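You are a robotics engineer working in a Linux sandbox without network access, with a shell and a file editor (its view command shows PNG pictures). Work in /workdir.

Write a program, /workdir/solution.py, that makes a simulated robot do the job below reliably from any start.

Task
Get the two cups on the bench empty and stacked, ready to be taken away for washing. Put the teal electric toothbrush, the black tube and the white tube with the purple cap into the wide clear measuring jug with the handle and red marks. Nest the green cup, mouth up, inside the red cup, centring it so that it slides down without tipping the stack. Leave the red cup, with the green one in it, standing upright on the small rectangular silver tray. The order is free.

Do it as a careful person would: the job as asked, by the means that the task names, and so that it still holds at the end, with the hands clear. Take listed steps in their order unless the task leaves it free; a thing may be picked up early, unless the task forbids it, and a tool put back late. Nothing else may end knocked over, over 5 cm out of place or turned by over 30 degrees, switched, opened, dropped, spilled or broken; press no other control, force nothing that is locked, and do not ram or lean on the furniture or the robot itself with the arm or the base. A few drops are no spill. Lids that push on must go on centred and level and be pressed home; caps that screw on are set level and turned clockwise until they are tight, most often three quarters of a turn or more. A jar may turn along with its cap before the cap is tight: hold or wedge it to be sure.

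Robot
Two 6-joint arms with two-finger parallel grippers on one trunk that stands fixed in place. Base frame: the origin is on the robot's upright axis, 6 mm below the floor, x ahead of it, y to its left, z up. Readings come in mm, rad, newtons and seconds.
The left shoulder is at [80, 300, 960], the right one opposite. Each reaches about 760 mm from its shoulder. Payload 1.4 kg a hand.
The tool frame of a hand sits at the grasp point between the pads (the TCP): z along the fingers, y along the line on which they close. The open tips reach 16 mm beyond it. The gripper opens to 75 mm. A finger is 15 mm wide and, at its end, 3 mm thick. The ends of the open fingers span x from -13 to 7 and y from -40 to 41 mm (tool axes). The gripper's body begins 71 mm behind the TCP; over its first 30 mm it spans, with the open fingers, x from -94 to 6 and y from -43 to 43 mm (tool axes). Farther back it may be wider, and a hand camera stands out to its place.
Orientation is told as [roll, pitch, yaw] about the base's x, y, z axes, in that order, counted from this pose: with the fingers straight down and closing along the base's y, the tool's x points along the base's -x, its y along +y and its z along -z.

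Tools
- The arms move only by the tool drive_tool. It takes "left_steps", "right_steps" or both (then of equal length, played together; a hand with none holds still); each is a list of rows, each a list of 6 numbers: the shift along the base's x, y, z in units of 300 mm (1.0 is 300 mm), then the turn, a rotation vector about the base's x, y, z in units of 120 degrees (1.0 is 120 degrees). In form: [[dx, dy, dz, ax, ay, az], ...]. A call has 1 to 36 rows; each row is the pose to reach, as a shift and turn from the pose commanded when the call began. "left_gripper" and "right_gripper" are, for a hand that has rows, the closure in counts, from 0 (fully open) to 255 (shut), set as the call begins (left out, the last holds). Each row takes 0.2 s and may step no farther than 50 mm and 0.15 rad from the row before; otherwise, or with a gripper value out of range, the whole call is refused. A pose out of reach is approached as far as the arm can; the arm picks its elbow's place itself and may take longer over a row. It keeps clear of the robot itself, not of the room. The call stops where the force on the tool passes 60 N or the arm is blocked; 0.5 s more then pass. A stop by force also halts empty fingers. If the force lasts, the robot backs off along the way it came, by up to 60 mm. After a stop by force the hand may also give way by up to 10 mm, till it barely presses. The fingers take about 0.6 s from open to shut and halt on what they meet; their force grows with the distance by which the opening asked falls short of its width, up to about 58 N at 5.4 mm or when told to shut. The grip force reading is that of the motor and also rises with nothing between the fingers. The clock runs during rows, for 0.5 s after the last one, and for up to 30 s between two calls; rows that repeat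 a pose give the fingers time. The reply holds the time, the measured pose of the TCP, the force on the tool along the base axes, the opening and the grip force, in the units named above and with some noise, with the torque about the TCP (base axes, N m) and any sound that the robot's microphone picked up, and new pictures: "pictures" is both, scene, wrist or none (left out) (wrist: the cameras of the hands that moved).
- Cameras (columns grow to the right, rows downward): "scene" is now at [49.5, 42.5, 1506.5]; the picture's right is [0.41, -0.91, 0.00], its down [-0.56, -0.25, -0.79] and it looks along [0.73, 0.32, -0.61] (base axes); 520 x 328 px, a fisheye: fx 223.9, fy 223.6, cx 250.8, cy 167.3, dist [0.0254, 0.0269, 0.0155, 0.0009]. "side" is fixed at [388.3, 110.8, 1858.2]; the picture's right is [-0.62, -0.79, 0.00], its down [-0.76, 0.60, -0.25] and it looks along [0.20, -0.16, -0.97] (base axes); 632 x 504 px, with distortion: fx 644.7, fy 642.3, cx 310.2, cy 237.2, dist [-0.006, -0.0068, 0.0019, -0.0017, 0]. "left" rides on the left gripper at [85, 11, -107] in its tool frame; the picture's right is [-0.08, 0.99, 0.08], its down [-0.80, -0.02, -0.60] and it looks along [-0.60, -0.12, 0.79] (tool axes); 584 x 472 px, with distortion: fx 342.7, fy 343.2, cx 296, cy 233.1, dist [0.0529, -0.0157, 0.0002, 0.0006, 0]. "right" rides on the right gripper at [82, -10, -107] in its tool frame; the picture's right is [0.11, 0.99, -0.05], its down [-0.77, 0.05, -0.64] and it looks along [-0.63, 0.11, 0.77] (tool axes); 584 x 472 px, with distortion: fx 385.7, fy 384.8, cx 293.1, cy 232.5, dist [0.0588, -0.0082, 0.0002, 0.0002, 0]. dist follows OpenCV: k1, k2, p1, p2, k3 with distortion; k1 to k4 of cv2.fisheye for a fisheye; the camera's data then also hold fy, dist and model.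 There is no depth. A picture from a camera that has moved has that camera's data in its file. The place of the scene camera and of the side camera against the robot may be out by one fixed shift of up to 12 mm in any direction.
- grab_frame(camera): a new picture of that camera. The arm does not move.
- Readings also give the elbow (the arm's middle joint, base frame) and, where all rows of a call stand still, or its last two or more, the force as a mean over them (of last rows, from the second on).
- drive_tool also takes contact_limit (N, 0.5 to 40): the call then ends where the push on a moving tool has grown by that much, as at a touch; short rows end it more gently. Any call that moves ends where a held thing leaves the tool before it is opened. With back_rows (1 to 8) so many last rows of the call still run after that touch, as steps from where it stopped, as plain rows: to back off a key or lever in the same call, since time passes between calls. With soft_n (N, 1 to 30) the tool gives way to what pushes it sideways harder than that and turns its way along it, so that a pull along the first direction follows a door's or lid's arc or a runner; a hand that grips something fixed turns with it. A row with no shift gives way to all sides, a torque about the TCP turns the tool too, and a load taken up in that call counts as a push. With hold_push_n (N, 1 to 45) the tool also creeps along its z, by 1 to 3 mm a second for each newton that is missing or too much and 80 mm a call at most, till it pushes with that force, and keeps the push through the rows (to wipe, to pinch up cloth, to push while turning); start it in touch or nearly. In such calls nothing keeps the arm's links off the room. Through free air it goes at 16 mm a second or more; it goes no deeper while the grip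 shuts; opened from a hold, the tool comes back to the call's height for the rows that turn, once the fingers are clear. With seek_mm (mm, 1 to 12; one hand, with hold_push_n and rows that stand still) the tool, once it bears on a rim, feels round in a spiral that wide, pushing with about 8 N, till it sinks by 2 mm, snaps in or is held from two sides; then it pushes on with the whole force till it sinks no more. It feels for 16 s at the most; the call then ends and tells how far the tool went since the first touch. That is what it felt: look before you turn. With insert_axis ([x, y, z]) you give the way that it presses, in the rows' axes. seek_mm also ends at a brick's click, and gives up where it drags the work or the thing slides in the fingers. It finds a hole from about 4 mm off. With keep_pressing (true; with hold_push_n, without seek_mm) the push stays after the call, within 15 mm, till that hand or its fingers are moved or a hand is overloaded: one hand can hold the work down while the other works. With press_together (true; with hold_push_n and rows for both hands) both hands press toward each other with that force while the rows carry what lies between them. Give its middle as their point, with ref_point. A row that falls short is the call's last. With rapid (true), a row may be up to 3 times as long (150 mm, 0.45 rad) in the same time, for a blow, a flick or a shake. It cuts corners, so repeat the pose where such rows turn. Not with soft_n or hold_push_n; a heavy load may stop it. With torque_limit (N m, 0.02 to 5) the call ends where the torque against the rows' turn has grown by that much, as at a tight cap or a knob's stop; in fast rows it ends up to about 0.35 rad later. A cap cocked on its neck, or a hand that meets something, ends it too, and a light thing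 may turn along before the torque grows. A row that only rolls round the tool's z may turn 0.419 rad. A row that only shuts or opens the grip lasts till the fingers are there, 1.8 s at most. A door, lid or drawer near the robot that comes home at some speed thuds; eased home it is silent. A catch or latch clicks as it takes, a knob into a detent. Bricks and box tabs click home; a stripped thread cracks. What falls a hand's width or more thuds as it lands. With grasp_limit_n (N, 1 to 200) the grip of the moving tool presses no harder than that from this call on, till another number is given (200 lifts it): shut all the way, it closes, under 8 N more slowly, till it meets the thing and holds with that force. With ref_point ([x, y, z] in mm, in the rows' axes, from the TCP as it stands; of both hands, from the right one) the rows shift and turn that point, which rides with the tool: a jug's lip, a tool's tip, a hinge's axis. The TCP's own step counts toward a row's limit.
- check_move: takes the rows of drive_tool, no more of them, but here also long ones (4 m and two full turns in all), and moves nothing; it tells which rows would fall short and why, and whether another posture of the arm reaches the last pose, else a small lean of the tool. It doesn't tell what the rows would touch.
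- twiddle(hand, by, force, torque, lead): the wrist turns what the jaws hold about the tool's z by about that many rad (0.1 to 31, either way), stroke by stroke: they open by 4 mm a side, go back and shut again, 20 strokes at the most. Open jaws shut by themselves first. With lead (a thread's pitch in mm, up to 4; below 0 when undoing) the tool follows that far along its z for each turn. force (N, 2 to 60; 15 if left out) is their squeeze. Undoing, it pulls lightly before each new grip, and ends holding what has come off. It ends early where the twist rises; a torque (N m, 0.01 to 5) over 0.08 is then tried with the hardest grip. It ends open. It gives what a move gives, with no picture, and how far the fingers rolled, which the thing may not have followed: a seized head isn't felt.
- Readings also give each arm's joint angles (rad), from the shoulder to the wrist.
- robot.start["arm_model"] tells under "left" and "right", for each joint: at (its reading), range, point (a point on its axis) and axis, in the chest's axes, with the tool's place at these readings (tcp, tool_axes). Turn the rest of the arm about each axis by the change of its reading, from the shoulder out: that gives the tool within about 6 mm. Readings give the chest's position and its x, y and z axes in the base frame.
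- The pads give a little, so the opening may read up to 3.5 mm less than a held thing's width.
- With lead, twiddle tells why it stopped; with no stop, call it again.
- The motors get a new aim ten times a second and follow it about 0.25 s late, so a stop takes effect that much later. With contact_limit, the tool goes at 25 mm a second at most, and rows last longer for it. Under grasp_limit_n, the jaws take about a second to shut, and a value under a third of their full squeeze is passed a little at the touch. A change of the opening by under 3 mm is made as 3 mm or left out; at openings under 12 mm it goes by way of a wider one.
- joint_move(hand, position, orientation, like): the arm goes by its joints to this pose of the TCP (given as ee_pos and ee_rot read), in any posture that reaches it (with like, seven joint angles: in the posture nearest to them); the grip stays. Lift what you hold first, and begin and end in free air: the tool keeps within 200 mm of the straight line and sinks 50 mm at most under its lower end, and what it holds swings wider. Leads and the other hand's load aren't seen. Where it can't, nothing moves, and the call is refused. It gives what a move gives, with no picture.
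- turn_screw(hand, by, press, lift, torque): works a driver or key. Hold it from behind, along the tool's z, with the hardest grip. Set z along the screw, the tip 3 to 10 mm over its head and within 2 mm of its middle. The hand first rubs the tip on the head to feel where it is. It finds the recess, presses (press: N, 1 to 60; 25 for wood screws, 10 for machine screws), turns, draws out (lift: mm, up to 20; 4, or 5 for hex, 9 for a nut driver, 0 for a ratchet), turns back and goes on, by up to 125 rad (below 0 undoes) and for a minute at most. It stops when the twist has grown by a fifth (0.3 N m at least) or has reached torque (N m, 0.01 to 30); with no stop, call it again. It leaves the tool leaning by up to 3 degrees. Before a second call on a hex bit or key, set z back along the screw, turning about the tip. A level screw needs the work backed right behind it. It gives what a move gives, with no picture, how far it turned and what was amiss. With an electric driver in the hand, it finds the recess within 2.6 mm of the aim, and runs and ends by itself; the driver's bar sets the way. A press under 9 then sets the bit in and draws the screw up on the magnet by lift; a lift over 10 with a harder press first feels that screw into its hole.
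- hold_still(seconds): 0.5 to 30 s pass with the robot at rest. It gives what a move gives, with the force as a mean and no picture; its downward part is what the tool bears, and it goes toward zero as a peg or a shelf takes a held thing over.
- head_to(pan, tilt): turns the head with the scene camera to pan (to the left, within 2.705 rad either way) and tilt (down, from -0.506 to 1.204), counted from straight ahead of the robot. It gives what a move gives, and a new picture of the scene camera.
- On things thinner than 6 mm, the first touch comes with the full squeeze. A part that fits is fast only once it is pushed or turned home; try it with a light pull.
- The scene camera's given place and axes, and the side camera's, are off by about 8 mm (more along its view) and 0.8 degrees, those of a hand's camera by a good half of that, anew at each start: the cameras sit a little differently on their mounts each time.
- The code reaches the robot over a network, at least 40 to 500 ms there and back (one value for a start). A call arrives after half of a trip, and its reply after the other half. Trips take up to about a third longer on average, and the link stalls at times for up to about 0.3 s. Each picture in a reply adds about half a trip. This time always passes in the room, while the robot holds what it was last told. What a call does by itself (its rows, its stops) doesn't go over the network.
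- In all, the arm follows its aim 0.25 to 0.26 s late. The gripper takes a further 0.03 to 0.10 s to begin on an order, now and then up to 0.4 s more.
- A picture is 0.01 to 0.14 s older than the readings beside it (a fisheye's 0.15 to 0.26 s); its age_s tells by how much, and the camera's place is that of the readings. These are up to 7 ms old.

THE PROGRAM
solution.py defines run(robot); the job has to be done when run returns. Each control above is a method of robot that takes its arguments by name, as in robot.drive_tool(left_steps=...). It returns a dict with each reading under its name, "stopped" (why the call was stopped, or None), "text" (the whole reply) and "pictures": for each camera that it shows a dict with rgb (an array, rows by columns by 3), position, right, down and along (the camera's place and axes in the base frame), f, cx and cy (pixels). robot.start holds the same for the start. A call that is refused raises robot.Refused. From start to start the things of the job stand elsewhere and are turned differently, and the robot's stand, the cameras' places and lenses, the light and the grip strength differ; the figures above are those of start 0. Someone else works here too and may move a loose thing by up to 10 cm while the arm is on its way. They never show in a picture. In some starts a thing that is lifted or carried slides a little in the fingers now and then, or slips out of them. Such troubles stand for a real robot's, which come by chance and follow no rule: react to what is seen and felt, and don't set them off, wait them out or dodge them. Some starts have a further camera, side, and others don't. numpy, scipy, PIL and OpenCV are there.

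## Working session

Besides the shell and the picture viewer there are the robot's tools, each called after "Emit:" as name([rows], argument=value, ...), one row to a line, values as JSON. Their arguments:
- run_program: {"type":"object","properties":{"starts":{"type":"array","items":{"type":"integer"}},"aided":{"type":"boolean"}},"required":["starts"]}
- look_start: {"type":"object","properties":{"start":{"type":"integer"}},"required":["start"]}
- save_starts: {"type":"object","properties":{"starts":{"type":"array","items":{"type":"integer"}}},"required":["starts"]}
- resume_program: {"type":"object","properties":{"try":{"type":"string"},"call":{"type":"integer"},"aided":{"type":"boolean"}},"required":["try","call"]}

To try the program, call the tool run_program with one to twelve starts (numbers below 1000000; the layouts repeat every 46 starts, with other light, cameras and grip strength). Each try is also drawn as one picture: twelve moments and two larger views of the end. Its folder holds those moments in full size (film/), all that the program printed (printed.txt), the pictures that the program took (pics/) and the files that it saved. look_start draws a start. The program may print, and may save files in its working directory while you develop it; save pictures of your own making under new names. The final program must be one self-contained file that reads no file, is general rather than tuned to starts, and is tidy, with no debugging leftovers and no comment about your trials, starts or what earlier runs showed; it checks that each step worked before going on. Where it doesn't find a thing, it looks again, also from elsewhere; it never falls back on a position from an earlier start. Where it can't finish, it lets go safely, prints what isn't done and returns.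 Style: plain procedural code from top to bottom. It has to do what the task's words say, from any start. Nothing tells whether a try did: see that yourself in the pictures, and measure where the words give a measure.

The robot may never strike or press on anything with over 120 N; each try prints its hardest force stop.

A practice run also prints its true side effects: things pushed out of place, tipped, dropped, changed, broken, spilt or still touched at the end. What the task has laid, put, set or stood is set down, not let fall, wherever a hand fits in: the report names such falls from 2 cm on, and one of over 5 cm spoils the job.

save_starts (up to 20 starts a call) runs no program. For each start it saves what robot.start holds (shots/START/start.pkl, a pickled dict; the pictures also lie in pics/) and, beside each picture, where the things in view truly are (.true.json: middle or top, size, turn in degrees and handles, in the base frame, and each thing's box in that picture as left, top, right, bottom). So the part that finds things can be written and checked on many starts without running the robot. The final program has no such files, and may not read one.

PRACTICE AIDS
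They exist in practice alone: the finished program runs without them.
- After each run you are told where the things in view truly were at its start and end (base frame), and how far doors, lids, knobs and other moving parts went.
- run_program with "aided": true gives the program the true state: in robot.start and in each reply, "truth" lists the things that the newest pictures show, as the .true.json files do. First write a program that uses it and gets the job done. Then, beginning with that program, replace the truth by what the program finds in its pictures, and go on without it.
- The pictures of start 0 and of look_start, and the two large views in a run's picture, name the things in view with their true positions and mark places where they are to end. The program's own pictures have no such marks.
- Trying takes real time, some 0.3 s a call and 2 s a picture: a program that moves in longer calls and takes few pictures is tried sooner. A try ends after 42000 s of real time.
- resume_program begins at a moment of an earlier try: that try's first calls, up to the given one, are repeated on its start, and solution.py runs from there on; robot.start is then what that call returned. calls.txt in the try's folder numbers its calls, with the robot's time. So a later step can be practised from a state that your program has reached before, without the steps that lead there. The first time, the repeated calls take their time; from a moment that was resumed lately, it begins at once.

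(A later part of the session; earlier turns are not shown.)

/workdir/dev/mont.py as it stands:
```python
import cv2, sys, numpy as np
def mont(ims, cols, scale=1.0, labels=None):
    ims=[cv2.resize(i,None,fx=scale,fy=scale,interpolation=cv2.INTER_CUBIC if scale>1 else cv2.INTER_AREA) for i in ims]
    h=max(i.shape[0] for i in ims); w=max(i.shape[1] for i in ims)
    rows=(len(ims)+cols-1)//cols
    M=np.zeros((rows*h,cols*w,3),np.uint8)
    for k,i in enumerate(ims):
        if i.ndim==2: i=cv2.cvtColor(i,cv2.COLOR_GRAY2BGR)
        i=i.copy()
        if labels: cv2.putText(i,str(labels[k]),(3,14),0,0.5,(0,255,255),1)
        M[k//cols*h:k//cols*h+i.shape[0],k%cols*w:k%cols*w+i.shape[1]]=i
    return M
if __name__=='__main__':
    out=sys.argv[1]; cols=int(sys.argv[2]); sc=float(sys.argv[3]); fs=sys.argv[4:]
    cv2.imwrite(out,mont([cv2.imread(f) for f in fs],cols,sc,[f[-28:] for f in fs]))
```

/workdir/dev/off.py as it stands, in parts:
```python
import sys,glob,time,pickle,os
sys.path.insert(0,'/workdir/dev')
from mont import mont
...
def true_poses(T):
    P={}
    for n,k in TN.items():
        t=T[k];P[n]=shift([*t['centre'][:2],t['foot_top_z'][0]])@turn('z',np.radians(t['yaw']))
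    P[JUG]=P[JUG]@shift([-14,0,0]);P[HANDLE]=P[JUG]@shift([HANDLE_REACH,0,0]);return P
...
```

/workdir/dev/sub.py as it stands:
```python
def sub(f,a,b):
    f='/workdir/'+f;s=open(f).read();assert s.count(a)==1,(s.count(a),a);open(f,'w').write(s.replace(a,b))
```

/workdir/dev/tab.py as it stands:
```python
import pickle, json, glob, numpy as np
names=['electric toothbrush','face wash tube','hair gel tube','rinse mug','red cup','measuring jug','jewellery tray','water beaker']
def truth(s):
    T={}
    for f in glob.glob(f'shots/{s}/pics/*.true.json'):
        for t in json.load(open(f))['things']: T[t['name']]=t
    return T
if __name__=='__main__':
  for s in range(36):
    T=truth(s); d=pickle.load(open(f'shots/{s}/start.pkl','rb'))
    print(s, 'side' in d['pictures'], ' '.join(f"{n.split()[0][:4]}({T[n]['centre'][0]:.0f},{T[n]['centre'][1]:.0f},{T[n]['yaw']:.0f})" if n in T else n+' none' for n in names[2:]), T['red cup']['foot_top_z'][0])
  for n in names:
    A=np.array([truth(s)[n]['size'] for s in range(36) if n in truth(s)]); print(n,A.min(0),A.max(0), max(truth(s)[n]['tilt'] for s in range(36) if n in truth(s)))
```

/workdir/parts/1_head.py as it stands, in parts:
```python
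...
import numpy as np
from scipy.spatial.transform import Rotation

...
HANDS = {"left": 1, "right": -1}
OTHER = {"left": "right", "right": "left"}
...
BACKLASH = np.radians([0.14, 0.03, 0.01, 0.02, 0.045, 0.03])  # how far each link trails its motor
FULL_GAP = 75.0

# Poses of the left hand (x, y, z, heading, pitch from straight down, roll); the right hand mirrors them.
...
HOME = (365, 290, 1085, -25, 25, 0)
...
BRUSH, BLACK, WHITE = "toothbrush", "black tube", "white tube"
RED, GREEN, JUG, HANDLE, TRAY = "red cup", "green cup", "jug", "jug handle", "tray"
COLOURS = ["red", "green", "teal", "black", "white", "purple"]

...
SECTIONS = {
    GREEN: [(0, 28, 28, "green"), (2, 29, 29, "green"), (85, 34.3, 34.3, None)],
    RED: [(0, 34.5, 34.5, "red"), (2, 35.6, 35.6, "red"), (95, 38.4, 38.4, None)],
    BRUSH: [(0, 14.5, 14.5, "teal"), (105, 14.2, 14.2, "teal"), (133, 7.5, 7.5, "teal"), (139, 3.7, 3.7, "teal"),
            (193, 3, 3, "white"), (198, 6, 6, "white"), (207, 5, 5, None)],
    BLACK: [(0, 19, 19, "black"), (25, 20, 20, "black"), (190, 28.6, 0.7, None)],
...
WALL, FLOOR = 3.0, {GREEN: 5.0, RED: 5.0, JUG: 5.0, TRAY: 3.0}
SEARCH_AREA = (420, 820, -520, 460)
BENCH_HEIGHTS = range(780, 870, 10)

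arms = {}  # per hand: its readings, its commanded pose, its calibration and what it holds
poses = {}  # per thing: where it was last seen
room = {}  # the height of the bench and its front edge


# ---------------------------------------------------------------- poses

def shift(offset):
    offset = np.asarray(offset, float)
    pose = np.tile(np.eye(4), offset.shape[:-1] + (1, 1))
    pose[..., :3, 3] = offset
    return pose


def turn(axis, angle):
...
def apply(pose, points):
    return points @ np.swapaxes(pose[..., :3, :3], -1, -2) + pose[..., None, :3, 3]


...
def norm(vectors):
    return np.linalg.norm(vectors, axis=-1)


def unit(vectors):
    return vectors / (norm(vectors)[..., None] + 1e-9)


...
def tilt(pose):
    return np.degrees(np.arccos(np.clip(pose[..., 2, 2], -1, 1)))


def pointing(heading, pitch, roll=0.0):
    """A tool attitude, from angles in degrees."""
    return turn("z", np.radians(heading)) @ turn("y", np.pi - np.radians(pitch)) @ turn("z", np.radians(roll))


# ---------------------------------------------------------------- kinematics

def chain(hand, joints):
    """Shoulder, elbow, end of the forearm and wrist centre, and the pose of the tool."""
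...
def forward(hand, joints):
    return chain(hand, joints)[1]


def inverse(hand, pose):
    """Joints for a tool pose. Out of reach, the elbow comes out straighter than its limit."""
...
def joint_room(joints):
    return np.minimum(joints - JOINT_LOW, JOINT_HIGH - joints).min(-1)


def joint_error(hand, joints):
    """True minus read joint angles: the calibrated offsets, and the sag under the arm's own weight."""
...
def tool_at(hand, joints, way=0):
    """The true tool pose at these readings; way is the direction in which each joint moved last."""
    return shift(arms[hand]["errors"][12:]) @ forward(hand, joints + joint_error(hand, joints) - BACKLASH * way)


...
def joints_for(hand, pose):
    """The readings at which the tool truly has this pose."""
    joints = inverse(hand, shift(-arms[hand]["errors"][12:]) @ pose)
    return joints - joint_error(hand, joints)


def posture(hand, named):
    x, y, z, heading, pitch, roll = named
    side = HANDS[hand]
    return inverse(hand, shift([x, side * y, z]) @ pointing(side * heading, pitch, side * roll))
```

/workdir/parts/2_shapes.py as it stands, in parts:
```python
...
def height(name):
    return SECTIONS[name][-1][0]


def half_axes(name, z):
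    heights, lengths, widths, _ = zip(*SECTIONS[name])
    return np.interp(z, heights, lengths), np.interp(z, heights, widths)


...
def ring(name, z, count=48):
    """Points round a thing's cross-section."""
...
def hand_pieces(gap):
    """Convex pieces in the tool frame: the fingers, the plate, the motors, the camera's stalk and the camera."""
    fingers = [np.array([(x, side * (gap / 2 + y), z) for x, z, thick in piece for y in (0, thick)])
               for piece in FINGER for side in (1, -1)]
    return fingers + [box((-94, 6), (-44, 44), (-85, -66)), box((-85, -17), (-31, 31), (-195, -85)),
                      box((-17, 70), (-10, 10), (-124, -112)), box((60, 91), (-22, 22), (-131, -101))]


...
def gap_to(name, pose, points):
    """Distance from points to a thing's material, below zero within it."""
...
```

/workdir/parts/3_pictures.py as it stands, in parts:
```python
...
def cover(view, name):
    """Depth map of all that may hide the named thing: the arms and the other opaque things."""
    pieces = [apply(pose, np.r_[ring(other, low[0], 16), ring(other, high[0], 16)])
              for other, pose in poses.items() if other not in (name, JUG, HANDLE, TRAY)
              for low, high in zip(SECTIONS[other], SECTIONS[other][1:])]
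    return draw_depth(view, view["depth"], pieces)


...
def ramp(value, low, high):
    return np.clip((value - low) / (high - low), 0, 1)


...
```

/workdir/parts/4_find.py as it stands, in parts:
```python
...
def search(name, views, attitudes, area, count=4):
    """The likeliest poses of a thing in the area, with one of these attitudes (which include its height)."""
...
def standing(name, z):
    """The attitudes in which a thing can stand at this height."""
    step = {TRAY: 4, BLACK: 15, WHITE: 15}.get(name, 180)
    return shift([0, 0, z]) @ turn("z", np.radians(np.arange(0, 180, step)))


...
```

```bash
cd /workdir && cat > parts/5_plan.py <<'E'
# ---------------------------------------------------------------- planning

def skin(corners, spacing):
    """Points all over a piece that has eight corners."""
    grid = corners.reshape(2, 2, 2, 3)
    for axis in range(3):
        low, high = np.moveaxis(grid, axis, 0)
        grid = np.linspace(low, high, 1 + max(round(norm(high - low).max() / spacing), 1), axis=axis)
    outside = np.ones(grid.shape[:3], bool)
    outside[1:-1, 1:-1, 1:-1] = False
    return grid[outside]


def hand_balls(gap):
    """The hand as small balls: their centres in the tool frame, and their radii."""
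    skins = [skin(piece, spacing) for piece, spacing in zip(hand_pieces(gap), [4, 4, 9, 9] + [16] * 6)]
    return np.concatenate(skins), np.repeat([0, 0, 2, 2] + [8] * 6, [len(points) for points in skins])


def arm_balls(hand, joints):
    """Centres of the large balls that cover an arm from the hand up."""
    points, tool = chain(hand, joints + joint_error(hand, joints))
    on_hand = np.array([[-10, 0, -20], [-60, 0, -70], [60, 0, -110], [0, 0, -80], [-48, 0, -130]])
    links = [np.linspace(points[..., k + 1, :], points[..., k, :], count, False, axis=-2)
             for k, count in ((2, 2), (1, 5), (0, 4))]
    return np.concatenate([apply(tool, on_hand)] + links, -2)


def clearance(points, radii, names):
    """The least gap between a set of balls and the bench or the named things; it may be one of many sets."""
    gaps = np.minimum(points[..., 2] - room["bench"], radii + FAR)
    for name in names:
        offsets = points - (poses[name] @ [0, 0, height(name) / 2, 1])[:3]
        near = np.einsum("...i,...i", offsets, offsets) < (90 + FAR + radii) ** 2
        gaps[near] = np.minimum(gaps[near], gap_to(name, poses[name], points[near]))
    return (gaps - radii).min(-1)


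def others(name):
    return [other for other in poses if other != name]


def arm_clearance(hand, joints, other_joints):
    """For each posture of an arm, its least gap with its load to the things and to the other arm's postures."""
    arm = arms[hand]
    points, radii = hand_balls(arm["gap"])
    if arm["held"]:
        load = np.concatenate([ring(arm["held"], z, 16) for z in np.linspace(0, height(arm["held"]), 12)])
        points, radii = np.r_[points, apply(np.linalg.inv(arm["hold"]), load)], np.r_[radii, np.zeros(len(load))]
    balls = arm_balls(hand, joints)
    other_balls = arm_balls(OTHER[hand], other_joints).reshape(-1, 3)
    return np.min([clearance(apply(tool_at(hand, joints), points), radii, others(arm["held"])),
                   clearance(balls[:, 5:], ARM_RADIUS, others(arm["held"])),
                   KDTree(other_balls).query(balls)[0].min(1) - 2 * ARM_RADIUS - 15,
                   norm(balls[..., :2]).min(1) - ARM_RADIUS - TRUNK_RADIUS], 0)


def joint_line(start, end, step):
    return np.linspace(start, end, 2 + int(norm((end - start) * JOINT_LEVER) / step))


def route(hand, goal):
    """Postures through which the arm gets to the goal with room to spare, or None."""
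    start = arms[hand]["joints"]
    line = forward(hand, np.linspace(start, goal, 5))
    inward = unit(([60, 300 * HANDS[hand], 0] - line[:, :3, 3]) * [1, 1, 0])
    detours = inverse(hand, np.array([shift(up * UP + back * inward) @ line
                                      for up in (0, 40, 90, 150, 220) for back in (0, 50, 110, 190)]))
    nodes = np.r_[[start, goal], detours[joint_room(detours) > 0.04]]
    costs = 60 + norm((nodes[:, None] - nodes) * JOINT_LEVER)
    checked = set()
    while len(checked) < 1500:
        totals, following = dijkstra(costs, indices=1, return_predecessors=True)
        if totals[0] > 1e5:
            break
        path = [0]
        while path[-1] != 1:
            path.append(following[path[-1]])
        legs = set(zip(path, path[1:])) - checked
        if not legs:
            return nodes[path[1:]]
        for i, j in legs:
            gaps = arm_clearance(hand, joint_line(nodes[i], nodes[j], 15)[1:], arms[OTHER[hand]]["joints"])
            costs[i, j] = costs[j, i] = costs[i, j] + 400 * (ramp(gaps, 35, 0) ** 3).sum() + 1e5 * (gaps.min() < 0)
            checked |= {(i, j), (j, i)}
    return None


def viewpoints(hand, point, other_joints, eyes, count):
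    """Postures from which an arm sees the point well, from other sides than these eyes do."""
    heading, pitch, roll, reach = np.array(list(itertools.product(
        range(-120, 121, 12), range(30, 80, 12), range(0, 360, 30), (230, 280, 340, 410, 490, 580, 680)))).T
    cameras = shift(point) @ pointing(heading, pitch, roll) @ shift(-reach[:, None] * UP)
    joints = joints_for(hand, cameras @ np.linalg.inv(arms[hand]["mount"]))
    balls = arm_balls(hand, joints)[:, :7]
    usable = (joint_room(joints) > 0.08) & (balls[..., 2].min(1) > room["bench"] + 170)
    usable &= (np.abs(balls[..., 1]).max(1) < 520) & (balls[..., 0].min(1) > 180)
    joints, places = joints[usable], cameras[usable, :3, 3]
    sight = np.linspace(point + 80 * unit(places - point), places, 14, axis=1)
    past_arm = KDTree(arm_balls(OTHER[hand], other_joints[-1])).query(sight)[0].min(1) - ARM_RADIUS
    costs = (100 * ramp(arm_clearance(hand, joints, other_joints), 45, 0)
             + ramp(clearance(sight, 0, [name for name in poses if name not in CLEAR]), 25, 0) + ramp(past_arm, 25, 0))

    def knowledge(eye):
        ray = unit(eye - point)
        return (np.eye(3) - ray[..., None] * ray[..., None, :]) / norm(eye - point)[..., None, None] ** 2

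    known = sum((knowledge(eye) for eye in eyes), np.eye(3) / 1500 ** 2)
    chosen = [arms[hand]["joints"]]
    for _ in range(count):
        doubt = np.trace(np.linalg.inv(known + knowledge(places)), axis1=1, axis2=2)
        best = np.argmin(costs + np.log(doubt) + 0.05 * norm(joints - chosen[-1]))
        chosen.append(joints[best])
        known += knowledge(places[best])
        costs += ramp(norm(unit(places - point) - unit(places[best] - point)), 0.6, 0.1)
    return chosen[1:]


def holds(name):
    """Ways to hold a thing: the tool's pose in its frame, the width between the fingers, and a cost."""
    found = []
    for pitch in range(30, 76 if name in CUPS else 101, 5):
        sine, cosine = np.sin(np.radians(pitch)), np.cos(np.radians(pitch))
        if name in CUPS:
            # The inner finger spans a chord of the rim; the outer one meets the wall at the chord's middle.
            radius = half_axes(name, height(name))[0]
            taper = (radius - SECTIONS[name][1][1]) / height(name)
            depth = min(PINCH_DEPTH[name], 40 * cosine / sine)
            chord = 10 * cosine + depth * sine / cosine
            width = WALL + chord ** 2 / (8 * radius)
            ahead, z = chord / 2 - 16 * sine - 6 * cosine, height(name) - depth + 4 * sine + 16 * cosine
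            found += [(shift([ahead, side * (radius - width / 2), z]) @ turn("x", -side * taper) @ pointing(0, pitch),
                       width, (max(pitch - 50, 0) / 12) ** 2) for side in (1, -1)]
        else:
            for z, cost in GRIP_HEIGHTS[name].items():
                length, width = half_axes(name, z)
                found.append((shift(z * UP) @ pointing(0, pitch), 2 * width, cost))
                if length > width:
                    found.append((shift(z * UP) @ pointing(90, pitch), 2 * length, cost))
    return found


def spins(name):
    """Turns about its axis that leave a thing (nearly) alike, each with a cost."""
    if name in TUBES:
        angles = np.array([0, -8, 8, -16, 16])
        return turn("z", np.radians(np.r_[angles, angles + 180])), np.tile(angles / 10, 2) ** 2
    return turn("z", np.radians(np.arange(0, 360, 8))), np.zeros(45)


def opening(width, spare):
    return min(width + spare, FULL_GAP)


def container_at(name, pose):
    """The cup, jug or tray in which the lower end of a thing with this pose is, or None."""
    ends = apply(pose, np.array([0 * UP, height(name) * UP]))
    low = ends[ends[:, 2].argmin()]
    for other in (GREEN, RED, JUG, TRAY)[{GREEN: 1, RED: 2, JUG: 3, TRAY: 4}.get(name, 0):]:
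        x, y, z = apply(np.linalg.inv(poses[other]), low[None])[0]
        length, width = half_axes(other, height(other))
        within = max(abs(x) / length, abs(y) / width) if other == TRAY else np.hypot(x, y) / width
        if within < 1 and -15 < z < height(other):
            return other
    return None


def lift_from(name, pose):
    """The shift that takes a thing with this pose clear of what it stands in or on."""
    container = container_at(name, pose)
    rim = poses[container][2, 3] + height(container) if container else room["bench"] + 10
    return shift((rim + 18 - min(pose[2, 3], (pose @ [0, 0, height(name), 1])[2])) * UP)


def access_costs(hand, tools, lift, gap, names):
    """How awkward each tool pose is, with the ways back and up from it; infinite where it can't be had."""
    ways = np.array([tools, tools @ STANDOFF, lift @ tools])
    spare = joint_room(joints_for(hand, ways)).min(0)
    usable = spare > 0.03
    points, radii = hand_balls(gap)
    gaps = np.full(spare.shape, float(FAR))
    for way in (tools, (tools + ways[1]) / 2, ways[1], (2 * tools + ways[2]) / 3):
        gaps[usable] = np.minimum(gaps[usable], clearance(apply(way[usable], points), radii, names))
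        usable &= gaps > 1
    costs = np.full(spare.shape, np.inf)
    costs[usable] = 0.08 / spare[usable] + 12 / gaps[usable]
    return costs


def spots_in_jug(name):
    """Spots on the jug's floor for a thing, each with the least gap there once all that is to come is in too."""
    to_come = [name] + [other for other in CONTENTS if other != name and not is_done(other)]
    angles = np.radians(np.arange(0, 360, 12))
    spots = np.concatenate([shift(poses[JUG][:3, 3]) @ turn("z", angles) @ shift([0, reach, FLOOR[JUG]])
                            for reach in (16, 20, 24)])
    feet = spots[:, :3, 3]
    free = clearance(feet[:, None] + np.arange(30, 220, 8)[:, None] * UP, 0, set(poses) - set(to_come))
    choices = [(spot, SECTIONS[other][1][1]) for spot, other in zip(np.ix_(*[range(len(feet))] * len(to_come)), to_come)]
    gaps = [free[spot] - radius for spot, radius in choices]
    gaps += [norm(feet[a] - feet[b]) - r - s for (a, r), (b, s) in itertools.combinations(choices, 2)]
    return spots, np.min(np.broadcast_arrays(*gaps), 0).reshape(len(feet), -1).max(1)


def goals(name):
    """Poses at which a thing may be let go so that it ends where it belongs, each with a cost."""
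    if name == RED:
        along = np.arange(-24, 25, 8)
        spots, costs, falls = poses[TRAY] @ shift(box(along, [0], [FLOOR[TRAY]])), (along / 22) ** 2, np.zeros(1)
    elif name == GREEN:
        spots, costs, falls = poses[RED] @ shift([FLOOR[RED] * UP]), np.zeros(1), np.arange(12, 30)
    else:
        spots, gaps = spots_in_jug(name)
        roomy = gaps > gaps.max() - 4
        spots, costs, falls = spots[roomy], gaps.max() - gaps[roomy], np.arange(0, 16 if name == WHITE else 1, 5)
    turns, turn_costs = spins(name)
    targets = shift(falls[:, None, None, None] * UP) @ spots[:, None] @ turns
    fall_costs = (falls - falls[0]) * (1.0 if name == GREEN else 0.3)
    return targets.reshape(-1, 4, 4), (fall_costs[:, None, None] + costs[:, None] + 0.2 * turn_costs).ravel()


def is_done(name):
    pose = poses[name]
    if name in CONTENTS:
        return container_at(name, pose) == JUG
    seat = {RED: TRAY, GREEN: RED}[name]
    return container_at(name, pose) == seat and tilt(pose) < 6 and pose[2, 3] < poses[seat][2, 3] + 30


def place_costs(hand, name, hold, width, targets):
    return access_costs(hand, targets @ hold, lift_from(name, targets[0]), opening(width, RELEASE_SPARE), others(name))


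def free_spots(name):
    """Spots on the bench, amid the things but well away from each, that are near to both arms."""
    feet = np.concatenate([apply(pose, ring(other, 0, 8)) for other, pose in poses.items() if other != HANDLE])
    spots = box(np.arange(*SEARCH_AREA[:2], 25), np.arange(*SEARCH_AREA[2:], 25), [room["bench"]])
    rims = spots[:, None] + ring(name, 0, 8)
    usable = (Delaunay(feet[:, :2]).find_simplex(rims[..., :2]) >= 0).all(1)
    for other in others(name):
        column = spots[:, None] + np.arange(5, 200, 15)[:, None] * UP
        usable &= gap_to(other, poses[other], column).min(1) > half_axes(name, 0)[0] + 25
    spots = spots[usable]
    return spots[np.argsort(np.hypot(spots[:, 0] - 60, np.abs(spots[:, 1]) + 300))[:24]]


def plan_move(name):
    """The best way to bring a thing to its place, or else to a spot from which it can be brought there.

    Gives its cost, the hand, the spin and the hold, the width held, and the poses to choose from at such a spot.
    """
    turns, turn_costs = spins(name)
    targets, target_costs = goals(name)
    lift = lift_from(name, poses[name])
    options = [(hand, *hold) for hand in HANDS for hold in holds(name)]
    picks = np.array([access_costs(hand, poses[name] @ turns @ hold, lift, opening(width, GRASP_SPARE), list(poses))
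                      + turn_costs + cost for hand, hold, width, cost in options])
    places = np.array([(place_costs(hand, name, hold, width, targets) + target_costs).min()
                       for hand, hold, width, _ in options])
    totals, stop = picks.min(1) + places, None
    spots = free_spots(name)
    if len(spots) and totals.min() > picks.min() + places.min() + STOP_COST:
        stops = shift(spots[:, None, None]) @ standing(name, 0)[::2, None] @ turns[turn_costs == 0]
        there = np.array([place_costs(hand, name, hold, width + 8, stops.reshape(-1, 4, 4)) + cost
                          for hand, hold, width, cost in options]).reshape(len(options), -1, stops.shape[2]).min(2)
        detours = picks.min(1)[:, None] + there + (there + places[:, None]).min(0) + STOP_COST
        if detours.min() < totals.min():
            totals = detours.min(1)
            stop = stops[:, :, 0].reshape(-1, 4, 4)[detours.min(0).argmin()] @ turns, turn_costs
    best = totals.argmin()
    hand, hold, width, _ = options[best]
    return {"cost": totals[best], "hand": hand, "spin": turns[picks[best].argmin()], "hold": hold, "width": width,
            "stop": stop}


E
python3 - <<'E'
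import sys;sys.path.insert(0,'/workdir/dev');from sub import sub
sub('parts/1_head.py','from scipy.spatial.transform','from scipy.sparse.csgraph import dijkstra\nfrom scipy.spatial import Delaunay, KDTree\nfrom scipy.spatial.transform')
sub('parts/1_head.py','FULL_GAP = 75.0\n','''JOINT_LEVER = np.array([550, 500, 400, 300, 220, 160])  # how far the hand or its load goes per rad
FULL_GAP, ARM_RADIUS, TRUNK_RADIUS = 75.0, 52.0, 130.0
''')
sub('parts/1_head.py','COLOURS = [','''CONTENTS, TUBES, CUPS, CLEAR = (WHITE, BLACK, BRUSH), (WHITE, BLACK), (RED, GREEN), (JUG, HANDLE, TRAY)
COLOURS = [''')
sub('parts/1_head.py','''BENCH_HEIGHTS = range(780, 870, 10)
''','''BENCH_HEIGHTS = range(780, 870, 10)

GRIP_HEIGHTS = {WHITE: {110: 0, 116: 1}, BLACK: {155: 0, 175: 0.5}, BRUSH: {158: 0, 178: 0.5}}  # with their costs
PINCH_DEPTH = {RED: 18.0, GREEN: 12.0}  # how far the fingers reach below a cup's rim
GRIP_FORCE = {WHITE: 15, BLACK: 20, BRUSH: 25, RED: 35, GREEN: 35}
GRASP_SPARE, RELEASE_SPARE = 22.0, 12.0  # how much wider than the thing the fingers open
STOP_COST = 6.0  # of setting a thing down on its way, to take it anew
FAR = 50  # gaps beyond this all count alike

UP = np.array([0.0, 0.0, 1.0])
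''')
sub('parts/1_head.py','''# ---------------------------------------------------------------- kinematics''','''STANDOFF = shift(-60 * UP)  # from a grasp back to where the hand's straight approach begins


# ---------------------------------------------------------------- kinematics''')
sub('parts/3_pictures.py','if other not in (name, JUG, HANDLE, TRAY)','if other != name and other not in CLEAR')
E
cat > dev/plan_test.py <<'E'
exec(open('/workdir/dev/off.py').read())
from tab import truth
def desc(hand,T):
    z=T[:3,2];return f"h{np.degrees(np.arctan2(z[1],z[0])):.0f}p{np.degrees(np.arccos(-z[2])):.0f}"
def setup(s):
    poses.clear();poses.update(true_poses(truth(s)));room['bench']=poses[RED][2,3]
    for h in HANDS: arms[h]=dict(joints=posture(h,HOME),way=np.zeros(6),errors=np.zeros(15),gap=75,held=None)
def play(verbose=True):
    o=[];ok=True
    for step in range(10):
        todo=[n for n in (WHITE,) if not is_done(n)] or [n for n in CONTENTS if not is_done(n)] or [n for n in CUPS if not is_done(n)][:1]
        if not todo: break
        n,p=min([(n,plan_move(n)) for n in todo],key=lambda a:a[1]['cost']+4*(a[0]==BRUSH))
        if not np.isfinite(p['cost']): o.append(n+' FAIL');ok=False;break
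        T,c=p['stop'] or goals(n);c=c+place_costs(p['hand'],n,p['hold'],p['width'],T);t=T[c.argmin()].copy()
        g=poses[n]@p['spin']@p['hold'];pts,r=hand_balls(opening(p['width'],GRASP_SPARE));c1=clearance(apply(g,pts),r,others(n))
        pts,r=hand_balls(opening(p['width'],RELEASE_SPARE));c2=clearance(apply(t@p['hold'],pts),r,others(n))
        z=room['bench'] if p['stop'] else room['bench']+{RED:3,GREEN:8}.get(n,5)
        o.append(f"{n[:3]}:{p['hand'][0].upper()}{'*' if p['stop'] else ''} {p['cost']:.0f} w{p['width']:.0f} {desc(0,g)} {c1:.0f}/{c2:.0f}"+(f" f{t[2,3]-z:.0f}" if t[2,3]-z>.5 else ''));t[2,3]=z;poses[n]=t
    return o
if __name__=='__main__':
  for s in eval(sys.argv[1]):
    t0=time.time();setup(s);print(s,' | '.join(play()),f'{time.time()-t0:.0f}s',flush=True)
E
export OMP_NUM_THREADS=1 OPENBLAS_NUM_THREADS=1; timeout 550 python3 dev/plan_test.py "range(6)"
```

```text
0 whi:R 15 w4 h-33p60 28/2 f15 | bla:L 4 w5 h-71p100 38/13 | too:R 3 w7 h62p85 50/10 | red:L 3 w6 h-42p50 24/50 | gre:L 12 w5 h-16p55 50/1 f12 20s
1 whi:R 10 w4 h53p45 12/5 f15 | bla:R 5 w5 h60p95 43/17 | too:R 3 w7 h13p85 50/12 | red:L 3 w6 h-35p50 6/50 | gre:L 12 w5 h-45p55 24/1 f12 34s
2 whi:R 12 w4 h-24p50 31/4 f15 | bla:R 3 w5 h77p95 47/17 | too:R 3 w7 h10p80 50/12 | red:L 3 w6 h-42p50 11/50 | gre:L 12 w5 h-12p55 50/1 f12 23s
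3 whi:R 18 w4 h-32p60 33/2 f15 | bla:L 3 w5 h-77p90 50/22 | too:L 4 w6 h11p85 50/13 | red:L 3 w5 h-39p40 27/50 | gre:L 12 w5 h-47p55 50/1 f12 24s
4 white tube FAIL 9s
5 whi:R 12 w4 h-7p55 28/5 f15 | too:R 3 w7 h37p70 50/15 | bla:R 6 w56 h9p85 5/11 | red:L 3 w6 h-52p50 7/50 | gre:L 12 w5 h-45p55 50/1 f12 21s
```

```bash
cd /workdir && export OMP_NUM_THREADS=1 OPENBLAS_NUM_THREADS=1; cat > /tmp/p.py <<'E'
__name__='x';exec(open('/workdir/dev/plan_test.py').read())
setup(4);print({n:p[:2,3].round() for n,p in poses.items()},truth(4)['hair gel tube'])
name=WHITE;turns,tc=spins(name);T,c=goals(name);lift=lift_from(name,poses[name])
for hand in ['right']:
  for hold,w,cost in holds(name):
    print(desc(0,hold),hold[2,3],round(w),access_costs(hand,poses[name]@turns@hold,lift,opening(w,GRASP_SPARE),list(poses)).min().round(1),(place_costs(hand,name,hold,w,T)+c).min().round(1),end=' | ')
E
python3 /tmp/p.py
```

```text
{'toothbrush': array([554.,  83.]), 'black tube': array([672.,  58.]), 'white tube': array([536., -65.]), 'green cup': array([554.,  83.]), 'red cup': array([672.,  58.]), 'jug': array([ 664., -129.]), 'tray': array([666., 209.]), 'jug handle': array([664., -34.])} {'name': 'hair gel tube', 'centre': [536.0, -65.0, 880.0], 'size': [49.0, 35.0, 125.0], 'yaw': -38.0, 'tilt': 0, 'foot_top_z': [818.0, 943.0]}
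h0p30 110.0 6 inf inf | h90p30 110.0 46 1.5 inf | h0p30 116.0 4 inf inf | h90p30 116.0 47 1.5 inf | h0p35 110.0 6 2.6 inf | h90p35 110.0 46 1.4 inf | h0p35 116.0 4 2.7 inf | h90p35 116.0 47 1.4 inf | h0p40 110.0 6 1.9 inf | h90p40 110.0 46 1.4 inf | h0p40 116.0 4 1.9 inf | h90p40 116.0 47 1.4 inf | h0p45 110.0 6 1.8 inf | h90p45 110.0 46 1.4 inf | h0p45 116.0 4 1.8 inf | h90p45 116.0 47 1.4 inf | h0p50 110.0 6 1.7 inf | h90p50 110.0 46 1.4 inf | h0p50 116.0 4 1.8 inf | h90p50 116.0 47 1.4 inf | h0p55 110.0 6 1.6 inf | h90p55 110.0 46 1.4 inf | h0p55 116.0 4 1.7 inf | h90p55 116.0 47 1.4 inf | h0p60 110.0 6 1.6 inf | h90p60 110.0 46 1.4 inf | h0p60 116.0 4 1.6 inf | h90p60 116.0 47 1.4 inf | h0p65 110.0 6 1.6 inf | h90p65 110.0 46 1.4 inf | h0p65 116.0 4 1.6 inf | h90p65 116.0 47 1.4 inf | h0p70 110.0 6 1.7 inf | h90p70 110.0 46 1.5 inf | h0p70 116.0 4 1.7 inf | h90p70 116.0 47 1.4 inf | h0p75 110.0 6 1.8 inf | h90p75 110.0 46 1.5 inf | h0p75 116.0 4 1.8 inf | h90p75 116.0 47 1.4 inf | h0p80 110.0 6 2.0 inf | h90p80 110.0 46 1.5 inf | h0p80 116.0 4 2.0 inf | h90p80 116.0 47 1.4 inf | h0p85 110.0 6 2.6 inf | h90p85 110.0 46 1.5 inf | h0p85 116.0 4 2.6 inf | h90p85 116.0 47 1.5 inf | h0p90 110.0 6 2.8 inf | h90p90 110.0 46 1.6 inf | h0p90 116.0 4 2.8 inf | h90p90 116.0 47 1.5 inf | h0p95 110.0 6 inf inf | h90p95 110.0 46 inf inf | h0p95 116.0 4 inf inf | h90p95 116.0 47 inf inf | h0p100 110.0 6 inf inf | h90p100 110.0 46 inf inf | h0p100 116.0 4 inf inf | h90p100 116.0 47 inf inf | 
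```

```bash
cd /workdir && export OMP_NUM_THREADS=1 OPENBLAS_NUM_THREADS=1; python3 - <<'E'
import sys;sys.path.insert(0,'/workdir/dev');from sub import sub
sub('parts/1_head.py','22.0, 12.0','22.0, 9.0')
sub('parts/1_head.py','116: 1}','117: 1}')
sub('parts/5_plan.py','[0, -8, 8, -16, 16]','[0, -8, 8, -16, 16, -26, 26]')
sub('parts/5_plan.py','np.arange(0, 16 if name == WHITE else 1, 5)','np.arange(0, 31 if name == WHITE else 1, 5)')
sub('parts/5_plan.py','''        spots, costs, falls = poses[RED] @ shift([FLOOR[RED] * UP]), np.zeros(1), np.arange(12, 30)
''','''        over_rim = height(RED) + 2.5 + PINCH_DEPTH[GREEN] - height(GREEN)
        spots, costs, falls = poses[RED] @ shift([over_rim * UP]), np.zeros(1), np.zeros(1)
''')
sub('parts/5_plan.py','''    fall_costs = (falls - falls[0]) * (1.0 if name == GREEN else 0.3)
    return targets.reshape(-1, 4, 4), (fall_costs[:, None, None] + costs[:, None] + 0.2 * turn_costs).ravel()''','''    return targets.reshape(-1, 4, 4), ((falls[:, None, None] / 9) ** 3 + costs[:, None] + 0.2 * turn_costs).ravel()''')
E
(timeout 560 python3 dev/plan_test.py "range(18)" > /tmp/a.txt &  timeout 560 python3 dev/plan_test.py "range(18,36)" > /tmp/b.txt; wait); cat /tmp/a.txt /tmp/b.txt
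```

```text
0 whi:R 13 w47 h57p65 10/3 f15 | bla:L 4 w5 h-71p100 38/12 | too:R 3 w7 h14p80 50/11 | red:L 3 w6 h-42p50 24/50 | gre:L 9 w5 h-16p55 50/2 f20 37s
1 whi:R 7 w4 h53p40 13/4 f5 | bla:R 5 w5 h60p95 43/17 | too:R 3 w7 h61p80 50/13 | red:L 3 w6 h-35p50 6/50 | gre:L 8 w4 h-39p40 50/2 f20 59s
2 whi:R 9 w47 h58p50 30/3 f5 | bla:R 3 w5 h77p95 47/17 | too:R 3 w7 h10p80 50/13 | red:L 3 w6 h-42p50 11/50 | gre:L 8 w4 h-18p40 50/2 f20 41s
3 whi:R 13 w47 h50p65 33/3 f15 | bla:L 3 w5 h-77p85 50/27 | too:L 3 w7 h-53p80 50/13 | red:L 3 w5 h-39p40 27/50 | gre:L 8 w4 h-17p40 50/2 f20 47s
4 whi:R 17 w4 h-38p65 50/2 f15 | bla:L 6 w5 h-76p100 38/13 | too:R 3 w7 h11p85 50/12 | red:L 4 w6 h-55p50 11/50 | gre:L 9 w5 h-3p55 50/2 f20 28s
5 whi:R 10 w47 h83p55 14/3 f10 | too:R 3 w6 h69p90 50/31 | bla:R 5 w56 h9p85 5/15 | red:L 3 w6 h-52p50 7/50 | gre:L 8 w4 h-39p40 50/2 f20 41s
6 whi:R 10 w47 h31p55 13/3 f10 | too:R 3 w7 h53p75 50/14 | bla:R 5 w56 h-2p85 6/15 | red:R* 15 w7 h25p60 18/26 | red:L 4 w6 h-47p50 12/50 | gre:L 9 w5 h-49p55 50/2 f20 45s
7 whi:R 7 w4 h70p40 13/4 f5 | bla:R 5 w5 h68p95 27/17 | too:R 3 w7 h55p75 50/14 | red:L 5 w6 h-51p50 7/50 | gre:L 8 w4 h-13p40 50/2 f20 51s
8 whi:R 9 w4 h7p50 18/4 f10 | too:R 3 w7 h30p65 50/16 | bla:R 5 w56 h-14p85 5/12 | red:L 6 w6 h-43p55 3/50 | gre:L 8 w4 h-14p40 50/2 f20 42s
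9 whi:R 14 w4 h9p60 27/3 f15 | too:R 3 w7 h56p75 50/14 | bla:R 6 w56 h-6p85 5/9 | red:L 3 w6 h-43p50 10/50 | gre:L 8 w4 h-44p45 50/2 f20 35s
10 whi:R 12 w4 h-51p60 50/3 f15 | bla:R 5 w56 h32p90 25/28 | too:R 5 w6 h-2p95 50/6 | red:L 13 w9 h-23p65 3/42 | gre:L 8 w4 h-22p45 50/2 f20 35s
11 whi:R 17 w4 h33p65 50/2 f15 | too:R 3 w7 h12p80 50/14 | bla:R 5 w56 h-2p85 5/14 | red:L 4 w6 h-47p50 4/50 | gre:L 8 w4 h-8p40 50/2 f20 29s
12 whi:R 10 w47 h2p55 47/3 f10 | bla:R 4 w5 h73p95 32/18 | too:R 3 w7 h13p75 50/13 | red:L 3 w6 h-46p50 6/50 | gre:L 8 w4 h-15p40 45/2 f20 45s
18 whi:R 10 w47 h43p55 10/3 f10 | bla:L 6 w5 h-72p100 38/10 | too:R 9 w7 h-3p95 50/2 | red:L 3 w6 h-35p50 5/50 | gre:L 9 w5 h-37p55 50/2 f20 42s
19 whi:R 10 w47 h33p55 36/3 f10 | too:R 3 w7 h56p70 50/15 | bla:R 5 w56 h-17p80 15/10 | red:L 6 w6 h-54p55 6/50 | gre:L 8 w4 h-20p45 50/2 f20 41s
20 whi:R 12 w4 h3p60 35/3 f15 | bla:R 5 w56 h33p90 19/28 | too:R 5 w6 h-8p95 50/6 | red:L 7 w7 h-22p60 9/50 | gre:L 8 w4 h-44p45 50/2 f20 32s
21 whi:R 22 w47 h30p70 47/2 f20 | bla:R 4 w5 h80p90 50/17 | too:R 5 w7 h67p90 50/8 | red:L 3 w6 h-47p50 20/50 | gre:L 8 w4 h-17p45 50/2 f20 29s
22 whi:R 15 w47 h6p65 13/3 f15 | too:R 3 w6 h5p90 50/30 | bla:R 5 w56 h4p85 5/15 | red:L 4 w6 h-41p50 26/50 | gre:L 9 w5 h-45p55 50/2 f20 30s
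23 whi:R 12 w4 h3p60 50/3 f15 | too:R 3 w6 h73p90 50/31 | bla:L* 11 w54 h-10p70 16/50 | bla:R 4 w56 h-0p90 50/13 | red:L 3 w6 h-47p50 6/50 | gre:L 8 w4 h-35p45 50/2 f20 38s
24 whi:R 8 w4 h3p50 27/4 f10 | bla:R 4 w56 h8p65 14/25 | too:R 6 w7 h0p85 50/5 | red:R 3 w6 h33p50 17/49 | gre:L 8 w4 h-20p40 43/2 f20 40s
25 whi:R 7 w4 h31p40 48/4 f5 | bla:R 3 w56 h15p85 24/24 | too:R 3 w7 h56p80 50/13 | red:L 7 w7 h-14p60 5/50 | gre:L 9 w5 h-14p55 50/2 f20 47s
26 whi:R 20 w4 h50p70 50/2 f20 | bla:R 3 w56 h14p95 22/26 | toothbrush FAIL 24s
27 whi:R 22 w4 h61p70 50/2 f20 | too:R 3 w6 h68p90 50/31 | bla:L* 12 w54 h-10p75 5/50 | bla:R 4 w56 h-0p90 50/9 | red:L 6 w7 h-47p60 4/50 | gre:L 8 w4 h-8p40 50/2 f20 26s
28 whi:R 10 w47 h39p55 30/3 f10 | bla:R 5 w56 h8p85 14/28 | too:R 3 w7 h49p80 50/12 | red:R* 14 w7 h33p60 31/26 | red:L 3 w5 h-2p40 50/50 | gre:L 8 w4 h-51p40 50/2 f20 42s
29 whi:R 13 w47 h30p65 22/3 f15 | bla:R 5 w56 h22p90 28/28 | too:R 3 w7 h17p85 50/10 | red:L 3 w6 h-33p50 14/50 | gre:L 8 w4 h-13p30 50/2 f20 34s
30 whi:R 11 w4 h-9p55 50/4 f10 | bla:R 3 w56 h18p85 20/28 | toothbrush FAIL 33s
31 whi:R 13 w4 h-11p60 50/3 f15 | bla:R 3 w56 h20p85 25/28 | toothbrush FAIL 33s
32 whi:R 13 w47 h-4p60 40/3 f15 | too:R 3 w6 h61p90 50/30 | bla:R 4 w56 h27p80 15/14 | red:L 6 w6 h-12p55 18/50 | gre:L 8 w4 h-15p40 50/2 f20 39s
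```

```bash
cd /workdir && export OMP_NUM_THREADS=1 OPENBLAS_NUM_THREADS=1; python3 - <<'E'
import sys,re;sys.path.insert(0,'/workdir/dev');from sub import sub
s=open('parts/5_plan.py').read()
def repl(name,new):
    global s
    m=re.search(r'^def '+name+r'\(.*?(?=^def |\Z)',s,re.S|re.M);s=s[:m.start()]+new.strip('\n')+'\n\n\n'+s[m.end():]
repl('access_costs','''
def access_costs(hand, tools, lift, gap, groups, thinning):
    """How awkward each tool pose is, with the ways back and up from it; infinite where it can't be had."""
    ways = np.array([tools, tools @ STANDOFF, lift @ tools])
    spare = joint_room(joints_for(hand, ways)).min(0)
    costs = np.where(spare > 0.03, 0.08 / np.maximum(spare, 0.03), np.inf)
    points, radii = (values[::thinning] for values in hand_balls(gap))
    ways = np.array([tools, (2 * tools + ways[1]) / 3, ways[1], (2 * tools + ways[2]) / 3])
    for names in groups:
        usable = np.isfinite(costs)
        gaps = clearance(apply(ways[:, usable], points), radii, names).min(0)
        costs[usable] += np.where(gaps > 0.5, 12 / np.maximum(gaps, 0.5), np.inf)
    return costs


def best_access(hand, tools, costs, lift, gap, groups):
    """The least cost of any of these tool poses, with its own cost added, and the number of that pose."""
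    best = np.argsort(costs + access_costs(hand, tools, lift, gap, groups, 11))[:12]
    return min(zip(costs[best] + access_costs(hand, tools[best], lift, gap, groups, 1), best))
''')
repl('place_costs','''
def best_pick(name, hand, hold, width):
    """The cost of taking a thing with this hold, and the spin about its axis at which that goes best."""
    turns, costs = spins(name)
    cost, best = best_access(hand, poses[name] @ turns @ hold, costs, lift_from(name, poses[name]),
                             opening(width, GRASP_SPARE), [others(name), [name]])
    return cost, turns[best]


def best_place(name, hand, hold, width, targets, costs):
    """The cost of setting down a thing so held, and the target at which that goes best."""
    cost, best = best_access(hand, targets @ hold, costs, lift_from(name, targets[0]),
                             opening(width, RELEASE_SPARE), [others(name)])
    return cost, targets[best]
''')
repl('plan_move','''
def plan_move(name):
    """The best way to bring a thing to its place, or else to a stop from which it can be brought there."""
    targets = goals(name)
    options = [(hand, hold, width) for hand in HANDS for hold, width, _ in holds(name)]
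    hold_costs = np.array([cost for _ in HANDS for _, _, cost in holds(name)])
    picks = np.array([best_pick(name, *option)[0] for option in options])
    places = np.array([best_place(name, *option, *targets)[0] for option in options])
    totals, stop = hold_costs + picks + places, None
    spots = free_spots(name)
    if len(spots) and totals.min() > picks.min() + places.min() + STOP_COST:
        turns, turn_costs = spins(name)
        stops = (shift(spots[:, None]) @ standing(name, 0)[::2]).reshape(-1, 4, 4)
        there = hold_costs[:, None] + np.array([
            access_costs(hand, stops[:, None] @ turns[turn_costs == 0] @ hold, lift_from(name, stops[0]),
                         opening(width, GRASP_SPARE), [others(name)], 11).min(1) for hand, hold, width in options])
        detours = picks[:, None] + there + STOP_COST + (there + places[:, None]).min(0)
        if detours.min() < totals.min():
            totals, stop = detours.min(1), (stops[detours.min(0).argmin()] @ turns, turn_costs)
    hand, hold, width = options[totals.argmin()]
    return {"cost": totals.min(), "hand": hand, "hold": best_pick(name, hand, hold, width)[1] @ hold, "width": width,
            "stop": stop}
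''')
open('parts/5_plan.py','w').write(s)
open('dev/sub.py','a').write('''import re
def repl(f,name,new):
    f='/workdir/'+f;s=open(f).read()
    m=re.search(r'^def '+name+r'\\(.*?(?=^def |^# ---|^[A-Z]+ =|\\Z)',s,re.S|re.M);new=new.strip('\\n');open(f,'w').write(s[:m.start()]+(new+'\\n\\n\\n' if new else '')+s[m.end():])
''')
sub('parts/1_head.py','(WHITE, BLACK, BRUSH), (WHITE','(WHITE, BRUSH, BLACK), (WHITE')
sub('dev/plan_test.py',"todo=[n for n in (WHITE,) if not is_done(n)] or [n for n in CONTENTS if not is_done(n)] or [n for n in CUPS if not is_done(n)][:1]","todo=[n for n in CONTENTS+CUPS if not is_done(n)][:1]")
sub('dev/plan_test.py',"T,c=p['stop'] or goals(n);c=c+place_costs(p['hand'],n,p['hold'],p['width'],T);t=T[c.argmin()].copy()","t=best_place(n,p['hand'],p['hold'],p['width'],*(p['stop'] or goals(n)))[1].copy()")
sub('dev/plan_test.py',"@p['spin']","")
E
(timeout 560 python3 dev/plan_test.py "range(18)" > /tmp/a.txt &  timeout 560 python3 dev/plan_test.py "range(18,36)" > /tmp/b.txt; wait); cat /tmp/a.txt /tmp/b.txt | sed 's/| gre:L [0-9]* w. h\S* \S* f20//'
```

```text
0 whi:R 15 w47 h57p65 10/3 f15 | too:R 3 w6 h6p90 50/30 | bla:R 5 w56 h19p80 15/9 | red:L 3 w6 h-28p50 50/50  15s
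1 whi:R 8 w4 h53p40 13/4 f5 | too:R 3 w7 h37p65 50/16 | bla:R 7 w5 h60p95 43/7 | red:L 3 w6 h-29p50 46/50  20s
2 whi:R 9 w47 h58p50 30/3 f5 | too:R 3 w7 h10p75 50/14 | bla:R 6 w56 h-5p80 15/14 | red:L 4 w6 h-28p50 40/50  15s
3 whi:R 14 w47 h50p65 33/3 f15 | too:R 3 w6 h11p90 50/30 | bla:L 4 w5 h-77p95 47/10 | red:L 3 w4 h-39p35 34/50  19s
4 whi:R 21 w47 h52p70 46/2 f20 | too:R 3 w6 h67p90 50/30 | bla:R 7 w56 h14p85 5/9 | red:L 5 w6 h-55p50 11/50  13s
5 whi:R 11 w47 h75p55 36/3 f10 | too:R 3 w6 h69p90 50/31 | bla:R 7 w56 h9p85 5/15 | red:L 5 w6 h-52p50 7/50  14s
6 whi:R 10 w47 h31p55 13/3 f10 | too:R 3 w7 h53p75 50/14 | bla:R 6 w56 h-2p85 6/15 | red:R 14 w9 h33p65 37/29  14s
7 whi:R 8 w4 h70p40 13/4 f5 | too:R 3 w7 h31p65 50/16 | bla:R 6 w56 h-14p80 15/11 | red:L 6 w6 h-51p50 7/50  16s
8 whi:R 16 w4 h7p45 19/2 f5 | too:R 3 w7 h14p70 50/15 | bla:R 8 w56 h-6p80 15/3 | red:L 7 w7 h-37p60 39/50  15s
9 whi:R 18 w47 h83p65 8/3 f15 | too:R 3 w6 h64p90 50/30 | bla:R 7 w56 h-6p85 5/15 | red:L 4 w6 h-29p50 31/50  15s
10 whi:R 13 w47 h39p65 50/3 f15 | too:R 3 w6 h-2p90 50/30 | bla:R 5 w56 h16p80 15/9 | red:L 12 w9 h-31p65 20/42  13s
11 whi:R 21 w47 h-49p70 45/2 f20 | too:R 3 w6 h68p90 50/31 | bla:R 7 w56 h-2p85 5/9 | red:L 7 w6 h-47p50 4/50  13s
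12 whi:R 10 w47 h2p55 47/4 f10 | too:R 3 w7 h37p70 50/15 | bla:R 7 w10 h65p85 45/7 | red:L 4 w6 h-54p50 17/50  15s
13 whi:R 9 w47 h-1p50 34/3 f5 | too:R 3 w6 h59p90 50/31 | bla:R 4 w56 h-8p80 17/14 | red:R 7 w7 h3p60 50/50  15s
14 whi:R 11 w47 h48p55 50/4 f10 | too:R 3 w7 h59p75 50/14 | bla:R 4 w56 h16p75 25/14 | red:L 7 w7 h-31p60 30/50  15s
15 whi:R* 21 w6 h2p55 48/7 | whi:R 14 w47 h-38p65 19/3 f15 | too:R 3 w6 h59p90 50/30 | bla:R 5 w56 h2p80 15/14 | red:L 7 w6 h-21p55 33/50  20s
16 whi:R 23 w47 h-40p70 38/2 f20 | too:R 3 w6 h70p90 50/30 | bla:R 6 w5 h66p95 28/18 | red:L 4 w6 h-31p50 29/50  12s
17 whi:R* 20 w6 h14p50 50/44 | whi:R 14 w47 h-30p65 50/3 f15 | too:R 3 w6 h69p90 50/30 | bla:L* 11 w56 h-7p80 15/50 | bla:R 3 w56 h-0p90 50/15 | red:L 8 w7 h-30p60 9/50  23s
18 whi:R 12 w47 h43p55 10/3 f10 | too:R 3 w6 h13p90 50/30 | bla:L 6 w56 h18p85 5/19 | red:L 4 w6 h-43p50 17/50  17s
19 whi:R 11 w47 h33p55 36/4 f10 | too:R 3 w7 h56p70 50/15 | bla:R 5 w56 h-17p80 15/10 | red:L 7 w7 h-40p60 32/50  15s
20 whi:R* 20 w6 h3p65 36/42 | whi:R 14 w47 h60p65 23/3 f15 | too:R 3 w6 h64p90 50/30 | bla:R 6 w56 h25p85 10/15 | red:L 8 w7 h-22p60 9/50  23s
21 white tube FAIL 10s
22 whi:R 15 w47 h6p65 13/3 f15 | too:R 3 w6 h5p90 50/30 | bla:R 7 w56 h4p85 5/15 | red:L 4 w6 h-41p50 26/50  12s
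23 whi:R 14 w47 h85p65 32/3 f15 | too:R 3 w6 h73p90 50/30 | bla:L* 11 w54 h-10p65 27/50 | bla:R 4 w56 h-0p90 50/15 | red:L 4 w6 h-41p50 37/50  15s
24 whi:R 10 w47 h85p50 35/3 f5 | too:R 3 w6 h64p90 50/30 | bla:R 4 w56 h-0p75 25/14 | red:R 3 w6 h19p50 46/50  14s
25 whi:R 7 w4 h31p40 48/4 f5 | too:R 3 w7 h32p65 50/16 | bla:R 4 w56 h15p90 27/13 | red:L 9 w7 h-48p60 6/50  14s
26 whi:R 23 w47 h-32p70 50/2 f20 | too:R 3 w6 h72p90 50/30 | bla:R 4 w56 h14p95 22/15 | red:L 7 w7 h-41p60 24/50  12s
27 white tube FAIL 8s
28 whi:R 10 w47 h39p55 30/3 f10 | too:R 3 w6 h57p90 50/30 | bla:R 6 w56 h0p85 8/15 | red:R* 14 w7 h33p60 31/26 | red:L 3 w5 h-2p40 50/50  15s
29 whi:R 14 w47 h30p65 22/3 f15 | too:R 3 w6 h73p90 50/30 | bla:R 5 w56 h14p95 12/15 | red:L 4 w6 h-63p50 21/49  13s
30 whi:R 13 w47 h81p65 40/3 f15 | too:R 3 w6 h-2p90 50/30 | bla:R 4 w56 h10p80 17/14 | red:R* 11 w6 h35p50 24/22 | red:L 7 w7 h-41p60 35/50  15s
31 whi:R 14 w47 h79p65 17/3 f15 | too:R 3 w6 h62p90 50/30 | bla:R 5 w56 h12p80 19/9 | red:R 8 w7 h37p60 20/50  14s
32 whi:R 13 w47 h-4p65 38/3 f15 | too:R 3 w6 h61p90 50/30 | bla:R 4 w56 h27p80 15/14 | red:L 7 w6 h-20p55 34/50  13s
33 whi:R 14 w47 h-32p65 30/3 f15 | too:R 3 w6 h60p90 50/30 | bla:R 4 w56 h1p80 15/14 | red:R 6 w6 h42p50 12/50  14s
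34 whi:R 12 w47 h-43p55 11/4 f10 | too:R 3 w6 h56p90 50/30 | bla:R 5 w56 h-7p80 15/19 | red:R* 14 w7 h28p60 20/48 | red:L 3 w6 h-39p50 50/50  13s
35 whi:R* 17 w6 h5p50 50/50 | whi:R 10 w47 h60p55 21/3 f10 | too:R 3 w6 h57p90 50/30 | bla:R 4 w56 h-5p75 25/14 | red:R 7 w7 h30p60 50/50  26s
```

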